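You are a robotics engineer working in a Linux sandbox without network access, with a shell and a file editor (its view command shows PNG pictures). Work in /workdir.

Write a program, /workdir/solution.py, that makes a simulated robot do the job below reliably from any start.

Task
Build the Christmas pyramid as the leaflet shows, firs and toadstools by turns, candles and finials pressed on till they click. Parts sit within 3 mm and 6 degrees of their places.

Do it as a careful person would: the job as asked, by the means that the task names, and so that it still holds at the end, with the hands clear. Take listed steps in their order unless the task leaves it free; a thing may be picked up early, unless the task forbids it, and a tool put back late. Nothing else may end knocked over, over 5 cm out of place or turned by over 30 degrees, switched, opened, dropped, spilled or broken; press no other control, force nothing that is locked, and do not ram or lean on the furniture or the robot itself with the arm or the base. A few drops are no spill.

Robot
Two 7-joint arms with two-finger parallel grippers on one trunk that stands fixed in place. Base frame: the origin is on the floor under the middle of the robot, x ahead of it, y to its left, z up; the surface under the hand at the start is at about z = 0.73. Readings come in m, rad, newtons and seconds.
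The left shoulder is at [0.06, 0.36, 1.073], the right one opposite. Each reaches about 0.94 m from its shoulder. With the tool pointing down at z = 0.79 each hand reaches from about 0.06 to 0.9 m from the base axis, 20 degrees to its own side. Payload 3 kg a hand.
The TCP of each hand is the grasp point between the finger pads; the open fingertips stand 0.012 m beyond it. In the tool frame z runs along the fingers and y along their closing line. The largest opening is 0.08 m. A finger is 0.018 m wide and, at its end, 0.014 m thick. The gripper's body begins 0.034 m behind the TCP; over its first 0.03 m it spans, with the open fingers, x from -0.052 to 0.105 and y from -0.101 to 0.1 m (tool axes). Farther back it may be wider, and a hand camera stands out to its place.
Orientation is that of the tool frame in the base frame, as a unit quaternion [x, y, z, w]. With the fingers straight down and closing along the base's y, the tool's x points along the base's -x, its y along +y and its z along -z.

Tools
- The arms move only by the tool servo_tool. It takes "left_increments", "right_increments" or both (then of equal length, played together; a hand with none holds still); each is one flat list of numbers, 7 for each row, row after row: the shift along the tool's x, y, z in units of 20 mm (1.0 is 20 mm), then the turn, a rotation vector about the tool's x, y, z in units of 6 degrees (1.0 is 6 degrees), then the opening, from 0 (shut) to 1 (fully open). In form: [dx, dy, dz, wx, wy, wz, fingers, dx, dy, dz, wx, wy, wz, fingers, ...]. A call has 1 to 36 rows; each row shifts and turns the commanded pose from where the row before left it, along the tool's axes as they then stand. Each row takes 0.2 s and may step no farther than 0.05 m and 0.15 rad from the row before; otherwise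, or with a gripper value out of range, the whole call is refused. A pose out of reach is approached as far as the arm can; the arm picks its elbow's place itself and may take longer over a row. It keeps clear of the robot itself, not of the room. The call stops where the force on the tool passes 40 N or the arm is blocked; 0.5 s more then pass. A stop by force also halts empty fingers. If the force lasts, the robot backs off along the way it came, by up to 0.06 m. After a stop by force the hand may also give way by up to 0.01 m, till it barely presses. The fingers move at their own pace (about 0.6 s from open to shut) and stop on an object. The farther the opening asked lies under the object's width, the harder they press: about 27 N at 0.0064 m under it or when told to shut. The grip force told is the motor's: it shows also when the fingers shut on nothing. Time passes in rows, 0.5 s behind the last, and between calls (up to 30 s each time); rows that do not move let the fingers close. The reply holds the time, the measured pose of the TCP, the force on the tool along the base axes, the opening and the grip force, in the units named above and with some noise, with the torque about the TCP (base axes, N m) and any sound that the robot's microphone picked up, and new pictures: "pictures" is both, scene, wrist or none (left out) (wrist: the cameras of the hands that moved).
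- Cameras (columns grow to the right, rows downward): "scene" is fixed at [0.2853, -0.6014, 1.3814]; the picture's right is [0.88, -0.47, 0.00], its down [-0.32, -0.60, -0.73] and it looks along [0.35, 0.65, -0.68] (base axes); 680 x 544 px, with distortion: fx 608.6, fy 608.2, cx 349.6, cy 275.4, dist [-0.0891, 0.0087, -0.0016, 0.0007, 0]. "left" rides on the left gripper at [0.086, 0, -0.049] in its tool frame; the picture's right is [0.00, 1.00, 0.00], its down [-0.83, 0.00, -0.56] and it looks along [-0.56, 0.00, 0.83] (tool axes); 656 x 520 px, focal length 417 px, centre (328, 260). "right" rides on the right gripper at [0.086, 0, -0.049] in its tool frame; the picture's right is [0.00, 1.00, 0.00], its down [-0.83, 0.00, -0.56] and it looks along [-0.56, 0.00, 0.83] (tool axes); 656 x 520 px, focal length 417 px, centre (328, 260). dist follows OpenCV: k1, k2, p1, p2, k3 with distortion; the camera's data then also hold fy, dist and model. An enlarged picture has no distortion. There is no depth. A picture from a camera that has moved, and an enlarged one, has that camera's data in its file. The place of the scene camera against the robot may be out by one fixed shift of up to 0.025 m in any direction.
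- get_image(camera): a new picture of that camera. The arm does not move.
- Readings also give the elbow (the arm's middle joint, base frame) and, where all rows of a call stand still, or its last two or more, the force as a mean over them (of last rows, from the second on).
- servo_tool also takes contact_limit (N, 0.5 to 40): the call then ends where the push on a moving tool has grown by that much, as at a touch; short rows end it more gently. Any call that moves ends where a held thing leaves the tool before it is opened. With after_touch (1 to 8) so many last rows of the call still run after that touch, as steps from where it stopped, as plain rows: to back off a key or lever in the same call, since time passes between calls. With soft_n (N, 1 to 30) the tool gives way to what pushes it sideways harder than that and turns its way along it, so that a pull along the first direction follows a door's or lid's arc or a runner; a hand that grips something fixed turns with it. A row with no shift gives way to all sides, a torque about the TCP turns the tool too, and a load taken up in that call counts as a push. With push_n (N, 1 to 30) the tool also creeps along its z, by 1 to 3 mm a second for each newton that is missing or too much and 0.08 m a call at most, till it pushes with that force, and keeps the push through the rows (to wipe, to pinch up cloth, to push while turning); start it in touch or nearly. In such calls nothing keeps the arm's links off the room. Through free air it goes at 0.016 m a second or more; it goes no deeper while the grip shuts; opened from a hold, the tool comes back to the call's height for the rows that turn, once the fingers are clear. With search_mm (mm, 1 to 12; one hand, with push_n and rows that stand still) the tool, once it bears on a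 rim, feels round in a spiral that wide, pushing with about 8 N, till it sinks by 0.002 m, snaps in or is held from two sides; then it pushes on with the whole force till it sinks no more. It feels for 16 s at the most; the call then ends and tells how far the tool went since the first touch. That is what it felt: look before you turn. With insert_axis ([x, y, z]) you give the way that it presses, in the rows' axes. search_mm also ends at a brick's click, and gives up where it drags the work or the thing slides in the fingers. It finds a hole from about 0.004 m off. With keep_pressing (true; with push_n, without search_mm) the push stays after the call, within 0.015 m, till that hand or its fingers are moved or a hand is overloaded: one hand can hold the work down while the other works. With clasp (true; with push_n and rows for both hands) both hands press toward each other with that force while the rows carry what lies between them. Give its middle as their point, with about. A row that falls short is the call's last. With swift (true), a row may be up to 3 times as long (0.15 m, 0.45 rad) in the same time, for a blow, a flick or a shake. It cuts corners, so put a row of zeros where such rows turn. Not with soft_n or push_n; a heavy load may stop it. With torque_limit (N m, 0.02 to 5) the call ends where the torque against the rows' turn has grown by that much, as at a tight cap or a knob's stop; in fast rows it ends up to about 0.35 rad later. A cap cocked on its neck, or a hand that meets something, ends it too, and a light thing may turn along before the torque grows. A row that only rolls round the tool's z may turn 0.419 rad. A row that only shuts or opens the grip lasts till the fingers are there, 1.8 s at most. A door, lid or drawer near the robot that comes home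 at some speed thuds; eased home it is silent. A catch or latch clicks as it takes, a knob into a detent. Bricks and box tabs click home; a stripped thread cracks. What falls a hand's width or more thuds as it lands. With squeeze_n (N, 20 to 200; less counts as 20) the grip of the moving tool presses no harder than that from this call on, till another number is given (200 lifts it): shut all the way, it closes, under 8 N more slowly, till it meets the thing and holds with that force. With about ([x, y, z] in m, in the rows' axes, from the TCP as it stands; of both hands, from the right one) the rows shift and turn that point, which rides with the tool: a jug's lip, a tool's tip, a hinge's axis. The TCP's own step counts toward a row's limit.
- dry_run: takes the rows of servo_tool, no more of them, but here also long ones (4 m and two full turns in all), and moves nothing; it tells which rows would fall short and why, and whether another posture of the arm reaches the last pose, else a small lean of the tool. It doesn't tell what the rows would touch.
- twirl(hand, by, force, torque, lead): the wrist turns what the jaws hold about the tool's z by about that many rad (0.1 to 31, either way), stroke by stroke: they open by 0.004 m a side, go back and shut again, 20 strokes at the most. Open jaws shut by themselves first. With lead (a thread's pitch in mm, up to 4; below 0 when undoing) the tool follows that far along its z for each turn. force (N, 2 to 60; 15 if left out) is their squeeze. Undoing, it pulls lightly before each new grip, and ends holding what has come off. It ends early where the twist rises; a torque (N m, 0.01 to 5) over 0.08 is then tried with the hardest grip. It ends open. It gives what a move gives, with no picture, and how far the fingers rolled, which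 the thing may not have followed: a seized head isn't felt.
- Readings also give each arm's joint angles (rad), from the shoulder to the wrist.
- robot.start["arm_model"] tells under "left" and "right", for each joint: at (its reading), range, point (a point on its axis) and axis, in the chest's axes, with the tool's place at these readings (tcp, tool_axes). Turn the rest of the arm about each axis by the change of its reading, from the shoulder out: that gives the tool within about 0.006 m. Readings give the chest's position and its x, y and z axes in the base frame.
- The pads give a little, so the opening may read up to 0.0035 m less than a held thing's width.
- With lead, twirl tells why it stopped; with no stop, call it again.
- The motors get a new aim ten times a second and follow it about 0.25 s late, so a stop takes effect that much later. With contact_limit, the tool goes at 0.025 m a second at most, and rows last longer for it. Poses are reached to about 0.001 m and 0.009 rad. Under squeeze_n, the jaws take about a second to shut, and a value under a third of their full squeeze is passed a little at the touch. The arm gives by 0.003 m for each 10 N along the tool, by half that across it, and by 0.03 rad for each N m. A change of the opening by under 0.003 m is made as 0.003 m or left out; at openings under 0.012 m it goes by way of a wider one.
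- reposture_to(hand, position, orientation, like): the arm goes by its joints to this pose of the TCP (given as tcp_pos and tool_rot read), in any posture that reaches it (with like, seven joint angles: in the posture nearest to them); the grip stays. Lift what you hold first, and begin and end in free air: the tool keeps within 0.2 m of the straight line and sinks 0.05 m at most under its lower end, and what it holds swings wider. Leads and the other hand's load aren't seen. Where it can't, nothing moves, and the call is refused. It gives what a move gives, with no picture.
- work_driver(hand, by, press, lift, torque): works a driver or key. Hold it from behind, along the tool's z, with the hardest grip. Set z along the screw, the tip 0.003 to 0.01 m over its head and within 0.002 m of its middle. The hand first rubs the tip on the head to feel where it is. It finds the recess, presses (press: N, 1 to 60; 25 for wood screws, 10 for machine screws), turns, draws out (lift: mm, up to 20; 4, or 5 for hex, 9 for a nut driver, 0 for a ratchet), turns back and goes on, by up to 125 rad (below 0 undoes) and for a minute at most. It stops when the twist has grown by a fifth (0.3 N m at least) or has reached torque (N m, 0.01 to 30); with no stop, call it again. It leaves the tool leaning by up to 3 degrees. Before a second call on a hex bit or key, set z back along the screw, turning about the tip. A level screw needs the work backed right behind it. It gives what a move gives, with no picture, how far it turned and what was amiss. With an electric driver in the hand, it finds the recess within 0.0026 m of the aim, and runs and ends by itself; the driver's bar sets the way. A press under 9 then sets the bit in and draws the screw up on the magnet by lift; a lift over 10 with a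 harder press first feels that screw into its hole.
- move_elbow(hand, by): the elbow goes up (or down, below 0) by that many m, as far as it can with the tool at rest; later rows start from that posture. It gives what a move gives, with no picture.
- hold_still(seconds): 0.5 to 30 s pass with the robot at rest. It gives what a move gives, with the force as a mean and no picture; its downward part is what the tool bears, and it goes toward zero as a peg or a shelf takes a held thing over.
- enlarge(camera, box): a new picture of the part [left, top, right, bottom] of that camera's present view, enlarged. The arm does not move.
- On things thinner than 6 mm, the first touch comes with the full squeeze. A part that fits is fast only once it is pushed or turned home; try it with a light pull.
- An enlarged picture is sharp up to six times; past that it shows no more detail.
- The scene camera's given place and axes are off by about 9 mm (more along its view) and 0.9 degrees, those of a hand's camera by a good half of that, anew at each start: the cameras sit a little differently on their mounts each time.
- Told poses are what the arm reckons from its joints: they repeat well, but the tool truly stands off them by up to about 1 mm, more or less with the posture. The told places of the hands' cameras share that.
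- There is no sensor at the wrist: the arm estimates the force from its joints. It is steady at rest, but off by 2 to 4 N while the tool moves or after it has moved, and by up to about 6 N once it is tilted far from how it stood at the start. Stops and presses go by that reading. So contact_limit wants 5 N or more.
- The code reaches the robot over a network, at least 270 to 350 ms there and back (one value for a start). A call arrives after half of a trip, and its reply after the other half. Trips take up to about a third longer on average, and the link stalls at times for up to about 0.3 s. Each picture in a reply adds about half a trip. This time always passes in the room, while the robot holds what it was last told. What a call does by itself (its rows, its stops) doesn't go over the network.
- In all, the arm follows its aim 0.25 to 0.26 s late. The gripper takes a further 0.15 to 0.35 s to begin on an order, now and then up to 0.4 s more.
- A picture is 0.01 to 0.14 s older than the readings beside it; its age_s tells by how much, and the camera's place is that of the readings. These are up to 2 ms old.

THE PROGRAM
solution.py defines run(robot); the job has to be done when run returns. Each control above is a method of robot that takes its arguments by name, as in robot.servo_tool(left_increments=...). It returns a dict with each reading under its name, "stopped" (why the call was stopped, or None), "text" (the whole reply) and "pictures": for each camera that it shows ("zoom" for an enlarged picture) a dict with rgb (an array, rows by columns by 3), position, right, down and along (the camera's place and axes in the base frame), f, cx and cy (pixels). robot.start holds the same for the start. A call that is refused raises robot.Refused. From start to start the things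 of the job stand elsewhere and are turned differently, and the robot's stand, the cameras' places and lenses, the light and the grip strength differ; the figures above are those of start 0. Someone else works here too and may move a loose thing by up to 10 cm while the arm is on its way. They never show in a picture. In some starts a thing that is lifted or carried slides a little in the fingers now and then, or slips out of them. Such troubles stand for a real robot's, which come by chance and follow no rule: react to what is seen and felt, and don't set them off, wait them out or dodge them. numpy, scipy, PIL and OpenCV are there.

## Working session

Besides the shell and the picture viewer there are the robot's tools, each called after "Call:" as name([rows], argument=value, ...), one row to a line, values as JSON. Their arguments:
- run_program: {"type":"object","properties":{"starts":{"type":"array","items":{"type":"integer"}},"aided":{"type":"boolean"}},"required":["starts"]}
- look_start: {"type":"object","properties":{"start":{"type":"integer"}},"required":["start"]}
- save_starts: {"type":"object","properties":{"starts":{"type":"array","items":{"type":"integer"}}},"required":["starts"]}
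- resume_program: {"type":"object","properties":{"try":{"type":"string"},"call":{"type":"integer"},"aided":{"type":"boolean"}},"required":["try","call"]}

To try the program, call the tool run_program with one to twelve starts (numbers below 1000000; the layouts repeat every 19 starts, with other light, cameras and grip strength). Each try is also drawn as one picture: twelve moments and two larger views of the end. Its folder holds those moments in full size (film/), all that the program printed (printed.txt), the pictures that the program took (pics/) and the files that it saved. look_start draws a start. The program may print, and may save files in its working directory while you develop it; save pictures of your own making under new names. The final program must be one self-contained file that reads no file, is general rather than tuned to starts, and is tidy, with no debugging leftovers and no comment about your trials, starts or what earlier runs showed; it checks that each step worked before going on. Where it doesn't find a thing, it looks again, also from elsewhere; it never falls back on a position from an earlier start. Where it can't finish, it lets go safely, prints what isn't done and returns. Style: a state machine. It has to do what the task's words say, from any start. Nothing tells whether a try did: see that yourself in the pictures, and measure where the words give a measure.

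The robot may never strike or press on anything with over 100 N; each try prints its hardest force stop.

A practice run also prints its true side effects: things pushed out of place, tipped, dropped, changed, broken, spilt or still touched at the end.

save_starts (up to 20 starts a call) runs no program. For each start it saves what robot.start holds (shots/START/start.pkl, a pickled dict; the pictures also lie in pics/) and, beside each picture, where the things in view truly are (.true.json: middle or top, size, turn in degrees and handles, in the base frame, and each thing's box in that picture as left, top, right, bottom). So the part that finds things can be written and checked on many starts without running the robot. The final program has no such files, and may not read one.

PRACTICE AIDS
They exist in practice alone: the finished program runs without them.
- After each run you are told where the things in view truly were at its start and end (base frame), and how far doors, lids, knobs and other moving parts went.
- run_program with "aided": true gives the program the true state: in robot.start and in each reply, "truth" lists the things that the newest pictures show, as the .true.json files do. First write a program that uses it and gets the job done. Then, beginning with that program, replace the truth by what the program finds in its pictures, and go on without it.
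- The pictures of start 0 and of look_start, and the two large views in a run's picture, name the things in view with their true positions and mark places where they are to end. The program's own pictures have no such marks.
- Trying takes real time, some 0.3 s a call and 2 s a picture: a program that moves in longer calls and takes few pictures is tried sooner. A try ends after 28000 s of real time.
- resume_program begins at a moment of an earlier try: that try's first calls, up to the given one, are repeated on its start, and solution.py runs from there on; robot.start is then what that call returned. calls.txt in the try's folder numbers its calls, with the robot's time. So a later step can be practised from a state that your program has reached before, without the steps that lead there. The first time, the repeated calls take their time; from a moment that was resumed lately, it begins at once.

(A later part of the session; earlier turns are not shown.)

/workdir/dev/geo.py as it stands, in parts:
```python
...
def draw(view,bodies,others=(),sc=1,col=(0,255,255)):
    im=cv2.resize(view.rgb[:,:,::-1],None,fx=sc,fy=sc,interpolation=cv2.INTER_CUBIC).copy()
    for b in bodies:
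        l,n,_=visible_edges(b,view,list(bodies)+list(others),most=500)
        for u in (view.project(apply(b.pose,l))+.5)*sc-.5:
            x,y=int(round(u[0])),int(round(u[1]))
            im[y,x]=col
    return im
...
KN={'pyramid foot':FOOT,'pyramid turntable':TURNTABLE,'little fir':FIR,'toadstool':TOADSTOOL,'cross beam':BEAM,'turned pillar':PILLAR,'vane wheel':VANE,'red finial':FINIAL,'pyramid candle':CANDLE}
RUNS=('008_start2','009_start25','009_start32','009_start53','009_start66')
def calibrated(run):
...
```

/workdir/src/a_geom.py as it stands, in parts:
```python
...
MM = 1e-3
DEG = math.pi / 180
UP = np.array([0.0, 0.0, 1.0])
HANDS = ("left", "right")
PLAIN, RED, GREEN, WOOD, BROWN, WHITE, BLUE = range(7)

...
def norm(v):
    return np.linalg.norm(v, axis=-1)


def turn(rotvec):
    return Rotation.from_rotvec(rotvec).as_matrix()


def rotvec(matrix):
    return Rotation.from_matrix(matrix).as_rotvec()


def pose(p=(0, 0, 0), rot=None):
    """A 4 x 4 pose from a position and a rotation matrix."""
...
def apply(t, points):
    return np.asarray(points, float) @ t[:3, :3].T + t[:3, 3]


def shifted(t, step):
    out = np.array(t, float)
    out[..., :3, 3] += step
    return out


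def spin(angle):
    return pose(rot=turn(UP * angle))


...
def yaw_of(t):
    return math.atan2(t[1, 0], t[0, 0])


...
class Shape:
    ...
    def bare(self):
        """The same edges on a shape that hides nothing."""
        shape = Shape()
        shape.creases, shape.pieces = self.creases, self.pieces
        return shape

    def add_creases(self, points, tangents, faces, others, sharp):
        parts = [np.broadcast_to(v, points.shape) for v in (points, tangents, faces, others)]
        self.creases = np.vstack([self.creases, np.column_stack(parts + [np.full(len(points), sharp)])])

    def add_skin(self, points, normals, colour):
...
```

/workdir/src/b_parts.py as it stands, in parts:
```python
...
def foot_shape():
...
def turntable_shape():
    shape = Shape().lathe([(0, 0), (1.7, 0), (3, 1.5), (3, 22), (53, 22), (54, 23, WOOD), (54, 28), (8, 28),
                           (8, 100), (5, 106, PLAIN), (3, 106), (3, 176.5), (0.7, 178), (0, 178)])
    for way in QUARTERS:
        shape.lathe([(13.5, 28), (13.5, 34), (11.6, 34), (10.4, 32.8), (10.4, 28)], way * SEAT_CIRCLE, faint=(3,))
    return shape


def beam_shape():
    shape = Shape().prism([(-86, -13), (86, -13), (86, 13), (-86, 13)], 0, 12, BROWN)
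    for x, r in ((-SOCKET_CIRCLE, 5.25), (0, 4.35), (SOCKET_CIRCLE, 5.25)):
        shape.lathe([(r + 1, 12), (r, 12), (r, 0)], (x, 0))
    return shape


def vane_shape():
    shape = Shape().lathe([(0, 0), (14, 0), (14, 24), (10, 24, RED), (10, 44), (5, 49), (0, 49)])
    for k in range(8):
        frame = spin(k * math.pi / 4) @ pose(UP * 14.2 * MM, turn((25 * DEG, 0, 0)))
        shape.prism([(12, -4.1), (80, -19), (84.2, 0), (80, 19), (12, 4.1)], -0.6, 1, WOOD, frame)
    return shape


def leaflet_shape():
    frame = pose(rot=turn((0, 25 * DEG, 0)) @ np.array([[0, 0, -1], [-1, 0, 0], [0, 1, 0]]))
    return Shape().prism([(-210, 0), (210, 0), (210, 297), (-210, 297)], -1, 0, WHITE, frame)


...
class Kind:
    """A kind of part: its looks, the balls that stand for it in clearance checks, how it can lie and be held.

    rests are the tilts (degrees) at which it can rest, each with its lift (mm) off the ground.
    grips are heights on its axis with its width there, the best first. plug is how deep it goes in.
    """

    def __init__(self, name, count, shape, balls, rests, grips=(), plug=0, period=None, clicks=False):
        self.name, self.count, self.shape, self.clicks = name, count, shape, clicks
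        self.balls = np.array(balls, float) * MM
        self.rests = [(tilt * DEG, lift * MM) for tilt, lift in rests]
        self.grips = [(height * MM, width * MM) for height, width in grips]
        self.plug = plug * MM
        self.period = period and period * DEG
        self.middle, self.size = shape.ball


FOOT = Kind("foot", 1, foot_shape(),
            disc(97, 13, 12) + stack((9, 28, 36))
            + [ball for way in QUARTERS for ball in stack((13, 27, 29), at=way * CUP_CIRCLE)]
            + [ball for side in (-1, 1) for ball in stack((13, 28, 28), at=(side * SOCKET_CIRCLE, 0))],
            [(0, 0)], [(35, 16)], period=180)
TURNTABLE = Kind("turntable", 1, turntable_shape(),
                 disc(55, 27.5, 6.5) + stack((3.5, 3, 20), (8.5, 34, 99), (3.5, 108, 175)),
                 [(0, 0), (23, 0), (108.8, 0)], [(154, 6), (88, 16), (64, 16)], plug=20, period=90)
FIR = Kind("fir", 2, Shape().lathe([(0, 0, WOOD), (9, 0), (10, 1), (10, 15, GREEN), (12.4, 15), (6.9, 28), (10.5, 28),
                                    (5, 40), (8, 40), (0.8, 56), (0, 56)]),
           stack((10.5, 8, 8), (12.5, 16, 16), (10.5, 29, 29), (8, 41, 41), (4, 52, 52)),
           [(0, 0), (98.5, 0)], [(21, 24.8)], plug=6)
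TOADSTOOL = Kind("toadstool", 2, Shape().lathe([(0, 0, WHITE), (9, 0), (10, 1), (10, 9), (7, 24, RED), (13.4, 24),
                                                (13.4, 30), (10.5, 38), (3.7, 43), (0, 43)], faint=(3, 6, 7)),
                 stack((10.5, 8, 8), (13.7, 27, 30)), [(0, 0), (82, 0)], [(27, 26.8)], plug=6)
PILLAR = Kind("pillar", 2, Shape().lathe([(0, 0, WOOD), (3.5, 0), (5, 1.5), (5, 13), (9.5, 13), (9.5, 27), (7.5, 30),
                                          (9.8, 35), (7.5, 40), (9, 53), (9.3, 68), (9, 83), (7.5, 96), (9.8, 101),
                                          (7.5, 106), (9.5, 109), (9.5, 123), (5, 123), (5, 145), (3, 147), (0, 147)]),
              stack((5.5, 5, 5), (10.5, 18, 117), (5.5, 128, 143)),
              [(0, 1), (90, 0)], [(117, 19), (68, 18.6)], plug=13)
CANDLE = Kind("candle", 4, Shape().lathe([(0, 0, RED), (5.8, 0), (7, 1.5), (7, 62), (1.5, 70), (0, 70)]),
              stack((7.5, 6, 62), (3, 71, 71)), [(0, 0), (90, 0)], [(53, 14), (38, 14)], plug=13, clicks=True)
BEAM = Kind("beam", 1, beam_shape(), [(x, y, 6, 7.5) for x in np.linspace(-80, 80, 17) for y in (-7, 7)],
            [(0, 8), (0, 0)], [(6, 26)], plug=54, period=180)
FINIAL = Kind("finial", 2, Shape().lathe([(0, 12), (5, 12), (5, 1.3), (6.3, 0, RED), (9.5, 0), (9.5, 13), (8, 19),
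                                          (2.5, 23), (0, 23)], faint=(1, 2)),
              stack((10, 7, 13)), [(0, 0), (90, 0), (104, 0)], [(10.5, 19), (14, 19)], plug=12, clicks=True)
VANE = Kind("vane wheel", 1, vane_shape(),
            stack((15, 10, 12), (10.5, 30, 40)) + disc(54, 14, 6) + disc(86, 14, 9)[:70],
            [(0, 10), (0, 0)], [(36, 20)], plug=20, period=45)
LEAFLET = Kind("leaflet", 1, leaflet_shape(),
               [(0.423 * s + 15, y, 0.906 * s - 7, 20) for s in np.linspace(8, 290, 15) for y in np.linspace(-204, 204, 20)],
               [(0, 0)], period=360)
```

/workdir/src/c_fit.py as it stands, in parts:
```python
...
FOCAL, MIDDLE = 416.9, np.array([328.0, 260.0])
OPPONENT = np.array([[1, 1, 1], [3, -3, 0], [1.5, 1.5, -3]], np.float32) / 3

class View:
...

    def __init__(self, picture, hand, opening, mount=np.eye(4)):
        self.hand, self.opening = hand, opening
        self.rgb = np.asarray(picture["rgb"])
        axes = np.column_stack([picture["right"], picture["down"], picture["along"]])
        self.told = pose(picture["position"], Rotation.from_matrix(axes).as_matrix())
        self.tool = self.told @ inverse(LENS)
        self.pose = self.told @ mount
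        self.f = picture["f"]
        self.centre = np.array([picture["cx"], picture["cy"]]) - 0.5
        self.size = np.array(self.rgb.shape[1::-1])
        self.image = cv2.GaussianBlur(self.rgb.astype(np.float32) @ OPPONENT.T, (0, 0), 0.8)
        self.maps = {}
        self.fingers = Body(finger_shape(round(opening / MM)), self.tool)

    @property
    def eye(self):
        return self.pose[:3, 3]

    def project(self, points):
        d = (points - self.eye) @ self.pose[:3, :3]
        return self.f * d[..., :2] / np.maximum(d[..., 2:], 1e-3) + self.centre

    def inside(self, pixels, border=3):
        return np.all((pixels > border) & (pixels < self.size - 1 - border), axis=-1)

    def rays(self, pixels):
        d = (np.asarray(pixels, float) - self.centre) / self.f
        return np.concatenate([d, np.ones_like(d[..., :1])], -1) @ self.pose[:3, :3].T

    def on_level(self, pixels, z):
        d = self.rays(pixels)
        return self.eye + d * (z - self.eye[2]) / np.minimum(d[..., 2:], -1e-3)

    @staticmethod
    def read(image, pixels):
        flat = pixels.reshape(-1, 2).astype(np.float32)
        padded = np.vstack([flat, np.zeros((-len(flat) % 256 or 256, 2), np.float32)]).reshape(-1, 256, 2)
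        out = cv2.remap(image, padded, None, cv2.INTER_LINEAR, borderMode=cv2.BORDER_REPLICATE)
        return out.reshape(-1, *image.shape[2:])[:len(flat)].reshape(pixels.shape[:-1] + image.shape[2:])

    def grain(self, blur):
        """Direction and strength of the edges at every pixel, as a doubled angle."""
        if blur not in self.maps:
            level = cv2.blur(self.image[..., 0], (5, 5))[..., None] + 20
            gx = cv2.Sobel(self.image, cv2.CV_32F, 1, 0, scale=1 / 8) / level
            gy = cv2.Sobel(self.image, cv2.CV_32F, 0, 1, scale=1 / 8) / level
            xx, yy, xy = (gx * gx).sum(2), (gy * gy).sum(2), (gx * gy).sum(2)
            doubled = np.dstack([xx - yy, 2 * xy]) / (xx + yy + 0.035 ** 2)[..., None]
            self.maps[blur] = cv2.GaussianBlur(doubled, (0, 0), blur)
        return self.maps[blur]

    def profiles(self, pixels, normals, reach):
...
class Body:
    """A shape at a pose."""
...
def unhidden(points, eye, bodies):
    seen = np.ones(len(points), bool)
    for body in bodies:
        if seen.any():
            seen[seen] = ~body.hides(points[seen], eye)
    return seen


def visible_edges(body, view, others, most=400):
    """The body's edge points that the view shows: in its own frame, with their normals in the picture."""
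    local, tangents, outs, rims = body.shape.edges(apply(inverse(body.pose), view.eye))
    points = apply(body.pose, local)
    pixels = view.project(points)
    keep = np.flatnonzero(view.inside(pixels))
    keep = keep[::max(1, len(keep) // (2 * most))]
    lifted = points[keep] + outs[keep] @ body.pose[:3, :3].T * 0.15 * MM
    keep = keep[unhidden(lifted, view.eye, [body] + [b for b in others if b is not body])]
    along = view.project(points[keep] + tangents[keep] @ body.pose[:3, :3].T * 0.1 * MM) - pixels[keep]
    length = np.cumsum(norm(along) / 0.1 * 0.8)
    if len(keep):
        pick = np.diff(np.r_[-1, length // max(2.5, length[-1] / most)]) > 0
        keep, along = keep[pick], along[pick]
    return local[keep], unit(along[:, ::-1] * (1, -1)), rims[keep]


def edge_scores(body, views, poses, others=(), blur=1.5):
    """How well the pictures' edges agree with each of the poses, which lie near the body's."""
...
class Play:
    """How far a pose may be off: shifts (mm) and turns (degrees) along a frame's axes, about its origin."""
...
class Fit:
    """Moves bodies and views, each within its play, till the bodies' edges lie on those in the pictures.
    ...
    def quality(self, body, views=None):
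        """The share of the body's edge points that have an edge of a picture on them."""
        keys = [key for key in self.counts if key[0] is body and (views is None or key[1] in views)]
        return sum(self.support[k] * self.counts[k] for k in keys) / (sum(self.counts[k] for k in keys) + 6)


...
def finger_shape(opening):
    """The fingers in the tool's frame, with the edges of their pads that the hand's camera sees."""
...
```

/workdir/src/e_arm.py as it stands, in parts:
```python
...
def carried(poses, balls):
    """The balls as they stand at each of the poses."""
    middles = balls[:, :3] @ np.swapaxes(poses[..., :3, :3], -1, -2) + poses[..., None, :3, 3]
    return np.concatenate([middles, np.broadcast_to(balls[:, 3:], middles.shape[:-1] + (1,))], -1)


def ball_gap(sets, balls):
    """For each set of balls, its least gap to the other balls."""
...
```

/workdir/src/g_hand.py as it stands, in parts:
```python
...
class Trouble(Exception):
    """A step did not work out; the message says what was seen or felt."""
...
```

View /workdir/view/a.png

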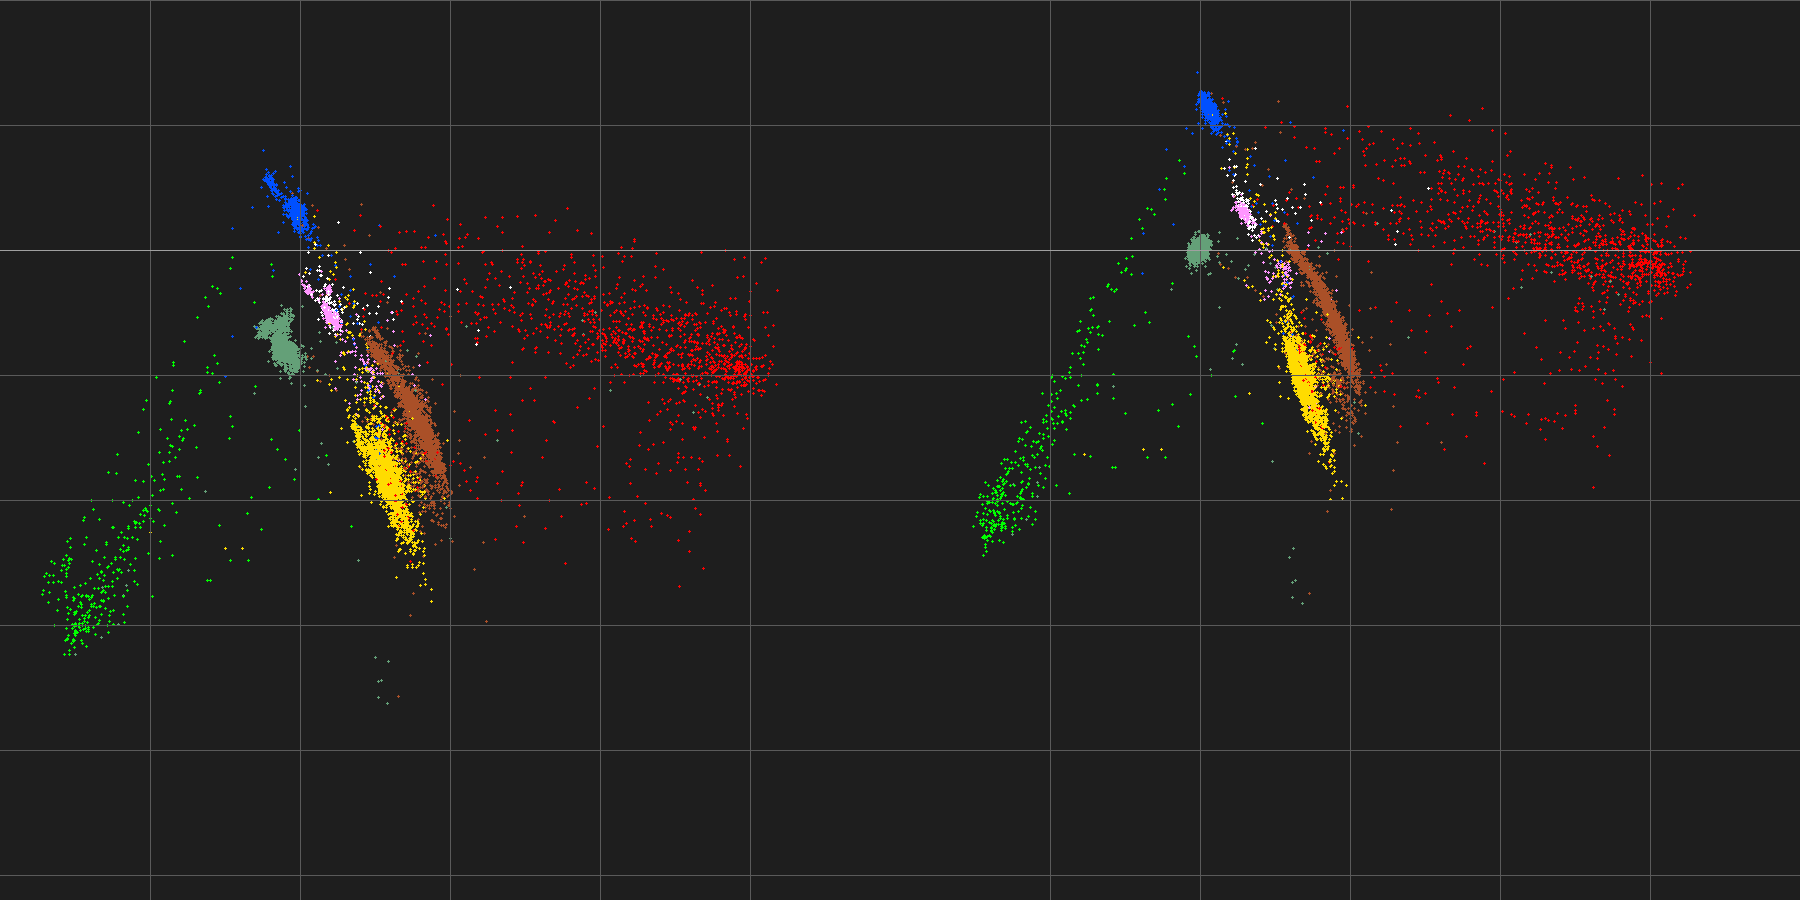

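```bash
cd /workdir; python - <<'EOF'
s=open('/workdir/src/a_geom.py').read()
s=s.replace("PLAIN, RED, GREEN, WOOD, BROWN, WHITE, BLUE = range(7)","PLAIN, RED, GREEN, WOOD, BROWN, WHITE, BOARD, TABLE = range(8)")
open('/workdir/src/a_geom.py','w').write(s)
s=open('/workdir/src/b_parts.py').read()
s=s.replace('''    rests are the tilts (degrees) at which it can rest, each with its lift (mm) off the ground.
    grips are heights on its axis with its width there, the best first. plug is how deep it goes in.
    """

    def __init__(self, name, count, shape, balls, rests, grips=(), plug=0, period=None, clicks=False):
        self.name, self.count, self.shape, self.clicks = name, count, shape, clicks
''','''    rests are the tilts (degrees) at which it can rest, each with its lift (mm) off the ground.
    grips are heights on its axis with its width there, the best first. plug is how deep it goes in.
    period is the turn after which it looks the same, and mark the colour by which it is first spotted.
    """

    def __init__(self, name, count, shape, mark, balls, rests, grips=(), plug=0, period=None, clicks=False):
        self.name, self.count, self.shape, self.mark, self.clicks = name, count, shape, mark, clicks
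        self.skin = np.random.default_rng(0).permutation(shape.skin)
        self.heart = self.skin[self.skin[:, 6] == mark, :3].mean(0)
''')
s=s.replace('foot_shape(),\n','foot_shape(), BROWN,\n').replace('turntable_shape(),\n','turntable_shape(), WOOD,\n')
s=s.replace('(0.8, 56), (0, 56)]),','(0.8, 56), (0, 56)]), GREEN,').replace('faint=(3, 6, 7)),','faint=(3, 6, 7)), RED,')
s=s.replace('''(3, 147), (0, 147)]),
              stack''','''(3, 147), (0, 147)]),
              WOOD, stack''').replace('(1.5, 70), (0, 70)]),','(1.5, 70), (0, 70)]), RED,').replace('beam_shape(), [','beam_shape(), BROWN, [')
s=s.replace('faint=(1, 2)),','faint=(1, 2)), RED,').replace('vane_shape(),\n','vane_shape(), RED,\n').replace('leaflet_shape(),\n','leaflet_shape(), WHITE,\n')
s=s.replace("(210, 297), (-210, 297)]","(210, 292), (-210, 292)]")
open('/workdir/src/b_parts.py','w').write(s)
s=open('/workdir/src/c_fit.py').read()
s=s.replace('''OPPONENT = np''','''TABLE_HUE = np.array([-0.055, -0.195])
HUES = {RED: ((0.85, 0.05), (1.6, -0.05), 0.2), GREEN: ((-0.38, -0.22), (-0.72, -0.55), 0.12),
        WOOD: ((0.29, -0.16), (0.43, -0.42), 0.055), BROWN: ((0.31, 0.01), (0.52, -0.26), 0.05),
        WHITE: ((0.13, 0.09), (0.17, 0.05), 0.05), BOARD: ((0.01, 0.31), (0.05, 0.25), 0.055),
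        TABLE: ((-0.01, -0.01), (0.0, 0.01), 0.05)}
OPPONENT = np''')
s=s.replace("mount=np.eye(4)):\n        self.hand, self.opening = hand, opening","mount=np.eye(4), cast=None):\n        self.hand, self.opening = hand, opening")
s=s.replace('''        self.fingers = Body(finger_shape(round(opening / MM)), self.tool)
''','''        self.fingers = Body(finger_shape(round(opening / MM)), self.tool)
        logs = np.log(cv2.GaussianBlur(self.rgb.astype(np.float32), (0, 0), 1) + 4)
        self.hues = logs[..., ::2] - logs[..., 1:2]
        self.cast = self.table_hue() if cast is None else cast

    def table_hue(self):
        """The hue of the green table top in this camera and light: the logs of red and of blue over green."""
        hues, hue = self.hues[::4, ::4].reshape(-1, 2), TABLE_HUE
        for spread in (0.08, 0.06, 0.05, 0.04, 0.03, 0.03):
            hue = np.average(hues, 0, np.exp(-0.5 * (norm(hues - hue) / spread) ** 2) + 1e-9)
        return hue

    @functools.cached_property
    def colours(self):
        """For each pixel, how likely each of the colours is."""
        hues, odds = self.hues - self.cast.astype(np.float32), np.full(self.hues.shape[:2] + (8,), 0.08, np.float32)
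        for colour, (a, b, spread) in HUES.items():
            off, way = hues - np.float32(a), np.float32(b) - np.float32(a)
            off -= np.clip(off @ way / (way @ way), 0, 1)[..., None] * way
            odds[..., colour] = np.exp(-0.5 * (off[..., 0] ** 2 + off[..., 1] ** 2) / spread ** 2)
        return odds / odds.sum(2, keepdims=True)

    def uncovered(self, bodies):
        """1 for the pixels in which neither the fingers nor any of the bodies show, else 0."""
        mask = np.ones(self.rgb.shape[:2], np.uint8)
        for body in [self.fingers, *bodies]:
            for piece in body.shape.pieces:
                points = apply(body.pose, piece)
                points = points[(points - self.eye) @ self.pose[:3, 2] > 0.01]
                if len(points) > 2:
                    cv2.fillConvexPoly(mask, cv2.convexHull(np.round(self.project(points)).astype(np.int32)), 0)
        return cv2.erode(mask, np.ones((3, 3), np.uint8))

    def lookup(self, image, points, *channels):
        """The image's values where the points show; 0 for those outside of it."""
        pixels = self.project(points)
        x, y = np.moveaxis(np.clip(pixels + 0.5, 0, self.size - 1).astype(np.int32), -1, 0)
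        return image[(y, x, *channels)] * self.inside(pixels, 0)
''')
s=s.replace("[body] + [b for b in others if b is not body])]","[body] + [b for b in others if b is not body])]")
s=s.replace("    keep = keep[unhidden(lifted, view.eye, [body] + [b for b in others if b is not body])]",
"    screens = [body] + [b for b in others if b is not body] + [view.fingers] * (not body.shape.see_through)\n    keep = keep[unhidden(lifted, view.eye, screens)]")
open('/workdir/src/c_fit.py','w').write(s)
s=open('/workdir/src/a_geom.py').read()
s=s.replace("        shape.creases, shape.pieces = self.creases, self.pieces\n        return shape\n","        shape.creases, shape.pieces = self.creases, self.pieces\n        return shape\n\n    @property\n    def see_through(self):\n        return not self.blocks and not len(self.cones)\n")
open('/workdir/src/a_geom.py','w').write(s)
EOF
cat > src/d_find.py <<'EOF'


# ------------------------------------------------------------------ finding things

class Thing(Body):
    """A part at a pose. slot names its place on the pyramid once it sits there."""

    def __init__(self, kind, at):
        super().__init__(kind.shape, at)
        self.kind, self.slot, self.score = kind, None, 0.0

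    @property
    def heart(self):
        return apply(self.pose, self.kind.heart)

    @property
    def balls(self):
        return carried(self.pose, self.kind.balls)

    @property
    def upright(self):
        return self.pose[2, 2] > math.cos(12 * DEG)


class Ground:
    """The table as a grid: where it is, where the boards lie on it, and how high it is everywhere."""

    CELL, CORNER, CELLS, BOARD_HEIGHT = 2.5 * MM, np.array([0.3, -0.8]), (360, 700), 10 * MM

    def __init__(self, views, level):
        self.level = level
        self.points = np.dstack([*(np.mgrid[:self.CELLS[0], :self.CELLS[1]] * self.CELL + self.CORNER[:, None, None]),
                                 np.full(self.CELLS, level)])
        green = self.patches(views, TABLE, 0, 30e-4)
        self.table, self.boards = np.zeros((2, *self.CELLS), np.uint8)
        if not green:
            raise Trouble("the table is not in view")
        cv2.fillConvexPoly(self.table, cv2.convexHull(np.vstack(green)), 1)
        for cells in self.patches(views, BOARD, self.BOARD_HEIGHT, 100e-4):
            if self.table[cells[:, 1], cells[:, 0]].mean() > 0.7:
                cv2.fillConvexPoly(self.boards, np.round(cv2.boxPoints(cv2.minAreaRect(cells))).astype(np.int32), 1)
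        self.height = level + self.boards * self.BOARD_HEIGHT
        self.ceiling = cv2.dilate(self.height, np.ones((5, 5), np.uint8))
        self.inland = cv2.distanceTransform(self.table, cv2.DIST_L2, 5) * self.CELL

    def patches(self, views, colour, lift, area):
        """The cells of each large patch of that colour."""
        votes, seen = np.zeros((2, *self.CELLS))
        for view in views:
            shown = view.lookup(view.uncovered([]), self.points + UP * lift)
            votes += shown * view.lookup(view.colours, self.points + UP * lift, colour)
            seen += shown
        mask = cv2.morphologyEx(np.uint8(votes > 0.45 * np.maximum(seen, 1)), cv2.MORPH_OPEN, np.ones((4, 4), np.uint8))
        _, labels, stats, _ = cv2.connectedComponentsWithStats(mask)
        large = 1 + np.flatnonzero(stats[1:, cv2.CC_STAT_AREA] * self.CELL ** 2 > area)
        return [np.argwhere(labels == label)[:, ::-1].astype(np.int32) for label in large]

    def read(self, grid, points):
        cells = np.clip(np.round((points[..., :2] - self.CORNER) / self.CELL), 0, np.array(self.CELLS) - 1).astype(int)
        return grid[cells[..., 0], cells[..., 1]]

    def gap(self, sets):
        """For each set of balls, its least gap to the table or a board."""
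        return np.min(sets[..., 2] - sets[..., 3] - self.read(self.ceiling, sets), -1)


def resting(kind, tilt, lift=0.0):
    """The pose in which the kind rests on a level at height 0, tilted toward x, with its heart over the origin."""
    tilted = pose(rot=turn((0, tilt, 0)))
    heart = apply(tilted, kind.heart)
    return shifted(tilted, (-heart[0], -heart[1], lift - apply(tilted, kind.shape.corners)[:, 2].min()))


def spun(angles, poses=np.eye(4), at=np.zeros(3)):
    """The poses turned about the upright through the origin by each of the angles, then shifted."""
    out = np.tile(np.eye(4), np.shape(angles) + (1, 1))
    out[..., 0, 0] = out[..., 1, 1] = np.cos(angles)
    out[..., 1, 0], out[..., 0, 1] = np.sin(angles), -np.sin(angles)
    out[..., :3, 3] = at
    return out @ poses


class Search:
    """Looks for things of one kind in some views: colours suggest poses, and edges confirm them."""

    def __init__(self, kind, views, known):
        self.kind, self.views, self.known = kind, views, list(known)
        self.rng = np.random.default_rng(0)
        self.pitch = max(3 * MM, kind.size / 16)
        self.masks = [view.uncovered(known) for view in views]

    def votes(self, poses, count):
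        """How far the views agree with the kind's colours at each pose, and how much of it they show."""
        skin = self.kind.skin[:count]
        points = skin[:, :3] @ np.swapaxes(poses[:, :3, :3], 1, 2) + poses[:, None, :3, 3]
        normals = skin[:, 3:6] @ np.swapaxes(poses[:, :3, :3], 1, 2)
        agreed, shown = np.zeros((2, len(poses)))
        for view, mask in zip(self.views, self.masks):
            near = np.flatnonzero(view.inside(view.project(poses[:, :3, 3]), -200))
            facing = np.sum(normals[near] * (view.eye - points[near]), 2) > 0
            weights = view.lookup(mask, points[near]) * facing / np.maximum(facing.sum(1, keepdims=True), 1)
            odds = np.maximum(view.lookup(view.colours, points[near], skin[:, 6].astype(int)),
                              view.lookup(view.colours, points[near], self.kind.mark) / 2)
            agreed[near] += np.sum(weights * odds, 1)
            shown[near] += weights.sum(1)
        return agreed, shown

    def evidence(self, poses, count):
        agreed, shown = self.votes(poses, count)
        return (agreed - 0.5 * shown) / np.sqrt(shown + 0.5)

    def guesses(self, spots):
        """Poses at the spots of the ground, for each way that the kind can rest, the likeliest first."""
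        kind, found = self.kind, []
        marks = [cv2.dilate(view.colours[..., kind.mark] * mask, np.ones((5, 5), np.uint8))
                 for view, mask in zip(self.views, self.masks)]
        for tilt, lift in kind.rests:
            rest = resting(kind, tilt, lift)
            hearts = spots + apply(rest, kind.heart)
            votes = sum(view.lookup(mark, hearts) - 0.45 * view.lookup(mask, hearts)
                        for view, mark, mask in zip(self.views, marks, self.masks))
            best = np.argsort(-votes)[:1200 if tilt else 2500]
            span = 2 * math.pi if tilt else kind.period
            angles = np.arange(0, span, min(0.3, 2.5 * self.pitch / kind.size)) if span else np.zeros(1)
            at = spots[best[votes[best] > 0.2]]
            found.append(spun(np.tile(angles, len(at)), rest, np.repeat(at, len(angles), 0)))
        poses = np.vstack(found)
        for count, keep in ((12, 4000), (70, 1500)):
            poses = poses[np.argsort(-self.evidence(poses, count))[:keep]]
        return poses

    def sharpen(self, start):
        """Shifts and turns a pose to where the colours agree best."""
        for spread in (1, 0.6, 0.35):
            heart = apply(start, self.kind.heart)
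            steps = self.rng.normal(size=(120, 4)) * spread * self.pitch * (1, 1, 0.1, 2.5 / self.kind.size)
            best = steps[np.argsort(-self.evidence(spun(steps[:, 3], shifted(start, -heart), heart + steps[:, :3]),
                                                   160))[:12]].mean(0)
            start = spun(best[3], shifted(start, -heart), heart + best[:3])
        return start

    def confirm(self, start):
        """The thing fitted to the edges from that pose on, with a score from 0 to 1."""
        kind, thing = self.kind, Thing(self.kind, start)
        shown = [np.mean(view.lookup(mask, apply(start, kind.skin[:40, :3]))) / norm(view.eye - thing.heart)
                 for view, mask in zip(self.views, self.masks)]
        views = [self.views[k] for k in np.argsort(shown)[:-5:-1] if shown[k] > 0.3 * max(shown)]

        def fit(reach):
            leaning = {FOOT: 0.3, LEAFLET: 1, BEAM: 10}.get(kind, 4)
            play = Play(pose(thing.heart), (4, 4, 3 if len(views) > 1 else 1), (leaning, leaning, 10))
            return Fit([(thing, view) for view in views], [([thing], play)], self.known, reach).quality(thing)

        if not views:
            return thing
        if kind in (FOOT, TURNTABLE):
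            fit(2 * self.pitch)
            turned = [thing.pose @ spin(angle) for angle in np.arange(0, kind.period, 6 * DEG)]
            thing.pose = max(turned, key=lambda at: edge_scores(Body(kind.shape, at), views[:2], at[None], blur=2)[0])
        tried, first = [], thing.pose
        for roll in (0, 0.55, -0.55, math.pi / 2) if kind is BEAM else (0,):
            thing.pose = first @ pose(kind.heart, turn((roll, 0, 0))) @ pose(-kind.heart)
            fit(1.5 * self.pitch)
            tried.append((fit(1.5 * MM), thing.pose))
            if tried[-1][0] > 0.85:
                break
        quality, thing.pose = max(tried, key=lambda item: item[0])
        agreed, shown = self.votes(thing.pose[None], 200)
        thing.score = quality * min(1.0, agreed[0] / (shown[0] + 0.05) / 0.7)
        return thing

    def best(self, spots, tries=8):
        """The best confirmed thing that stands clear of the known ones, or None."""
        poses, found = self.guesses(spots), []
        hearts = poses[:, :3, :3] @ self.kind.heart + poses[:, :3, 3]
        ways = poses[:, :3, 0 if self.kind in (BEAM, LEAFLET) else 2]
        fresh = self.evidence(poses, 70) > 0
        while fresh.any() and len(found) < tries:
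            k = np.argmax(fresh)
            alike = ways @ ways[k] if self.kind is not BEAM else np.abs(ways @ ways[k])
            fresh &= (norm(hearts - hearts[k]) > 3.5 * self.pitch) | (alike < 0.85)
            thing = self.confirm(self.sharpen(poses[k]))
            if any(ball_gap(thing.balls[None], other.balls)[0] < -14 * MM for other in self.known):
                thing.score = 0.0
            found.append(thing)
            if thing.score > 0.85 and self.kind is not FINIAL:
                break
        best = max(found, key=lambda item: item.score, default=None)
        return best if best and best.score > 0.55 else None
EOF
cat > dev/t19.py <<'EOF'
exec(open('/workdir/dev/geo.py').read())
for _f in('e_arm','d_find'): exec(open(f'/workdir/src/{_f}.py').read())
import time
ims=[]
for run in RUNS[int(sys.argv[1]):int(sys.argv[2])]:
    vs=calibrated(run); t0=time.time(); G=Ground(vs,.73); print(run,'ground %.1f'%(time.time()-t0))
    T={(t['name'],*t['centre']):t for v in vs for t in v.truth if t['name'] in KN}.values()
    known=[]
    for kind in(FOOT,LEAFLET,TURNTABLE,VANE,BEAM,PILLAR,TOADSTOOL,CANDLE,FIR,FINIAL):
        for n in range(kind.count):
            t0=time.time(); S=Search(kind,vs,known); k=max(1,round(S.pitch/G.CELL)); sp=G.points[::k,::k].copy(); sp[...,2]=G.height[::k,::k]; sp=sp[G.table[::k,::k]>0]
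            th=S.best(sp); dt=time.time()-t0
            if th is None: print('  ',kind.name,'NONE'); break
            known.append(th); c=apply(th.pose,kind.middle)
            tt=[t for t in T if KN[t['name']] is kind]
            if tt: t=min(tt,key=lambda t:norm(c-t['centre'])); print('  %-10s %.2f %.1fs'%(kind.name,th.score,dt),np.round((c-t['centre'])*1e3,1),'tilt %.0f/%d'%(math.acos(th.pose[2,2])/DEG,t['tilt']),'yaw %.0f/%.0f'%(yaw_of(th.pose)/DEG,t['yaw']) if kind.period else '')
            else: print('  ',kind.name,'%.2f %.1fs'%(th.score,dt),th.pose[:3,3],rotvec(th.pose[:3,:3])/DEG)
    ims+=[draw(vs[2],known),draw(vs[7],known),cv2.resize(np.dstack([G.boards*200,G.table*100,G.table*0]),(656,520))]
grid=lambda ims,n:cv2.imwrite('/workdir/view/a.png',np.vstack([np.hstack(ims[i:i+n]) for i in range(0,len(ims),n)]))
grid(ims,3)
EOF
python dev/t19.py 1 3
```

```text
009_start25 ground 2.2
  foot       0.71 10.5s [-1.  -0.8  0.6] tilt 0/0 yaw -87/-87
   leaflet 0.95 3.5s [0.952 0.224 0.736] [-0.522  6.017  2.345]
  turntable  0.78 9.2s [-0.5 -0.5 -0.6] tilt 0/0 yaw -6/84
  vane wheel 0.94 1.8s [-0.3  0.3  0.9] tilt 0/0 yaw 45/-90
  beam       0.92 4.2s [ 0.4 -1.1 -0.3] tilt 6/0 yaw 89/-91
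  pillar     0.80 1.8s [0.1 0.3 0.4] tilt 0/0 
  pillar     0.67 1.5s [ 0.1 -0.1  0.3] tilt 0/0 
  toadstool  0.96 2.2s [-0.2 -0.9  0.2] tilt 0/0 
  toadstool  0.96 2.0s [-0.5 -0.6  0.1] tilt 0/0 
  candle     0.81 3.4s [-0.4 -0.2  1. ] tilt 1/0 
  candle     0.83 3.4s [-0.1 -0.1  0.3] tilt 1/0 
  candle     0.82 3.2s [0.8 0.6 0.9] tilt 1/0 
  candle     0.84 3.2s [0.6 0.6 0.2] tilt 1/0 
  fir        0.89 1.4s [-0.1 -0.8 -0.6] tilt 0/0 
  fir        0.85 1.2s [-0.6 -1.7  0.5] tilt 1/0 
  finial     0.77 4.0s [0.5 0.5 0.1] tilt 90/90 
  finial     0.83 5.3s [0.  0.6 1.4] tilt 89/90 
009_start32 ground 2.2
  foot       0.73 9.1s [ 0.2 -0.3  0.1] tilt 0/0 yaw 89/-91
   leaflet 0.90 3.6s [0.886 0.07  0.735] [0.19  4.864 0.344]
  turntable  0.75 7.5s [ 0.6  0.5 -0.4] tilt 0/0 yaw 75/76
  vane wheel 0.93 1.2s [0.3 0.1 1. ] tilt 0/0 yaw 40/-94
  beam       0.99 4.3s [0.7 0.8 0.9] tilt 35/35 yaw 115/-65
  pillar     0.82 2.5s [ 0.9 -0.2  0.5] tilt 0/0 
  pillar     0.77 1.5s [ 1.  -0.1 -0.5] tilt 0/0 
  toadstool  0.96 2.0s [1.1 0.6 1.1] tilt 1/0 
  toadstool  0.96 2.1s [0.3 1.  0.6] tilt 1/0 
  candle     0.83 3.4s [ 0.2 -0.5  0.6] tilt 0/0 
  candle     0.82 3.5s [-0.2  0.6  0.7] tilt 1/0 
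  candle     0.79 5.1s [ 0.8 -0.5  0.3] tilt 1/0 
  candle     0.83 3.8s [0.  0.5 1.9] tilt 1/0 
  fir        0.84 2.7s [ 0.5 -0.1  1.6] tilt 97/99 
  fir        0.82 1.4s [ 0.9  1.1 -0. ] tilt 0/0 
  finial     0.82 4.1s [0.2 1.  2.1] tilt 90/90 
  finial     0.76 5.2s [0.3 0.1 1.2] tilt 88/90 
```

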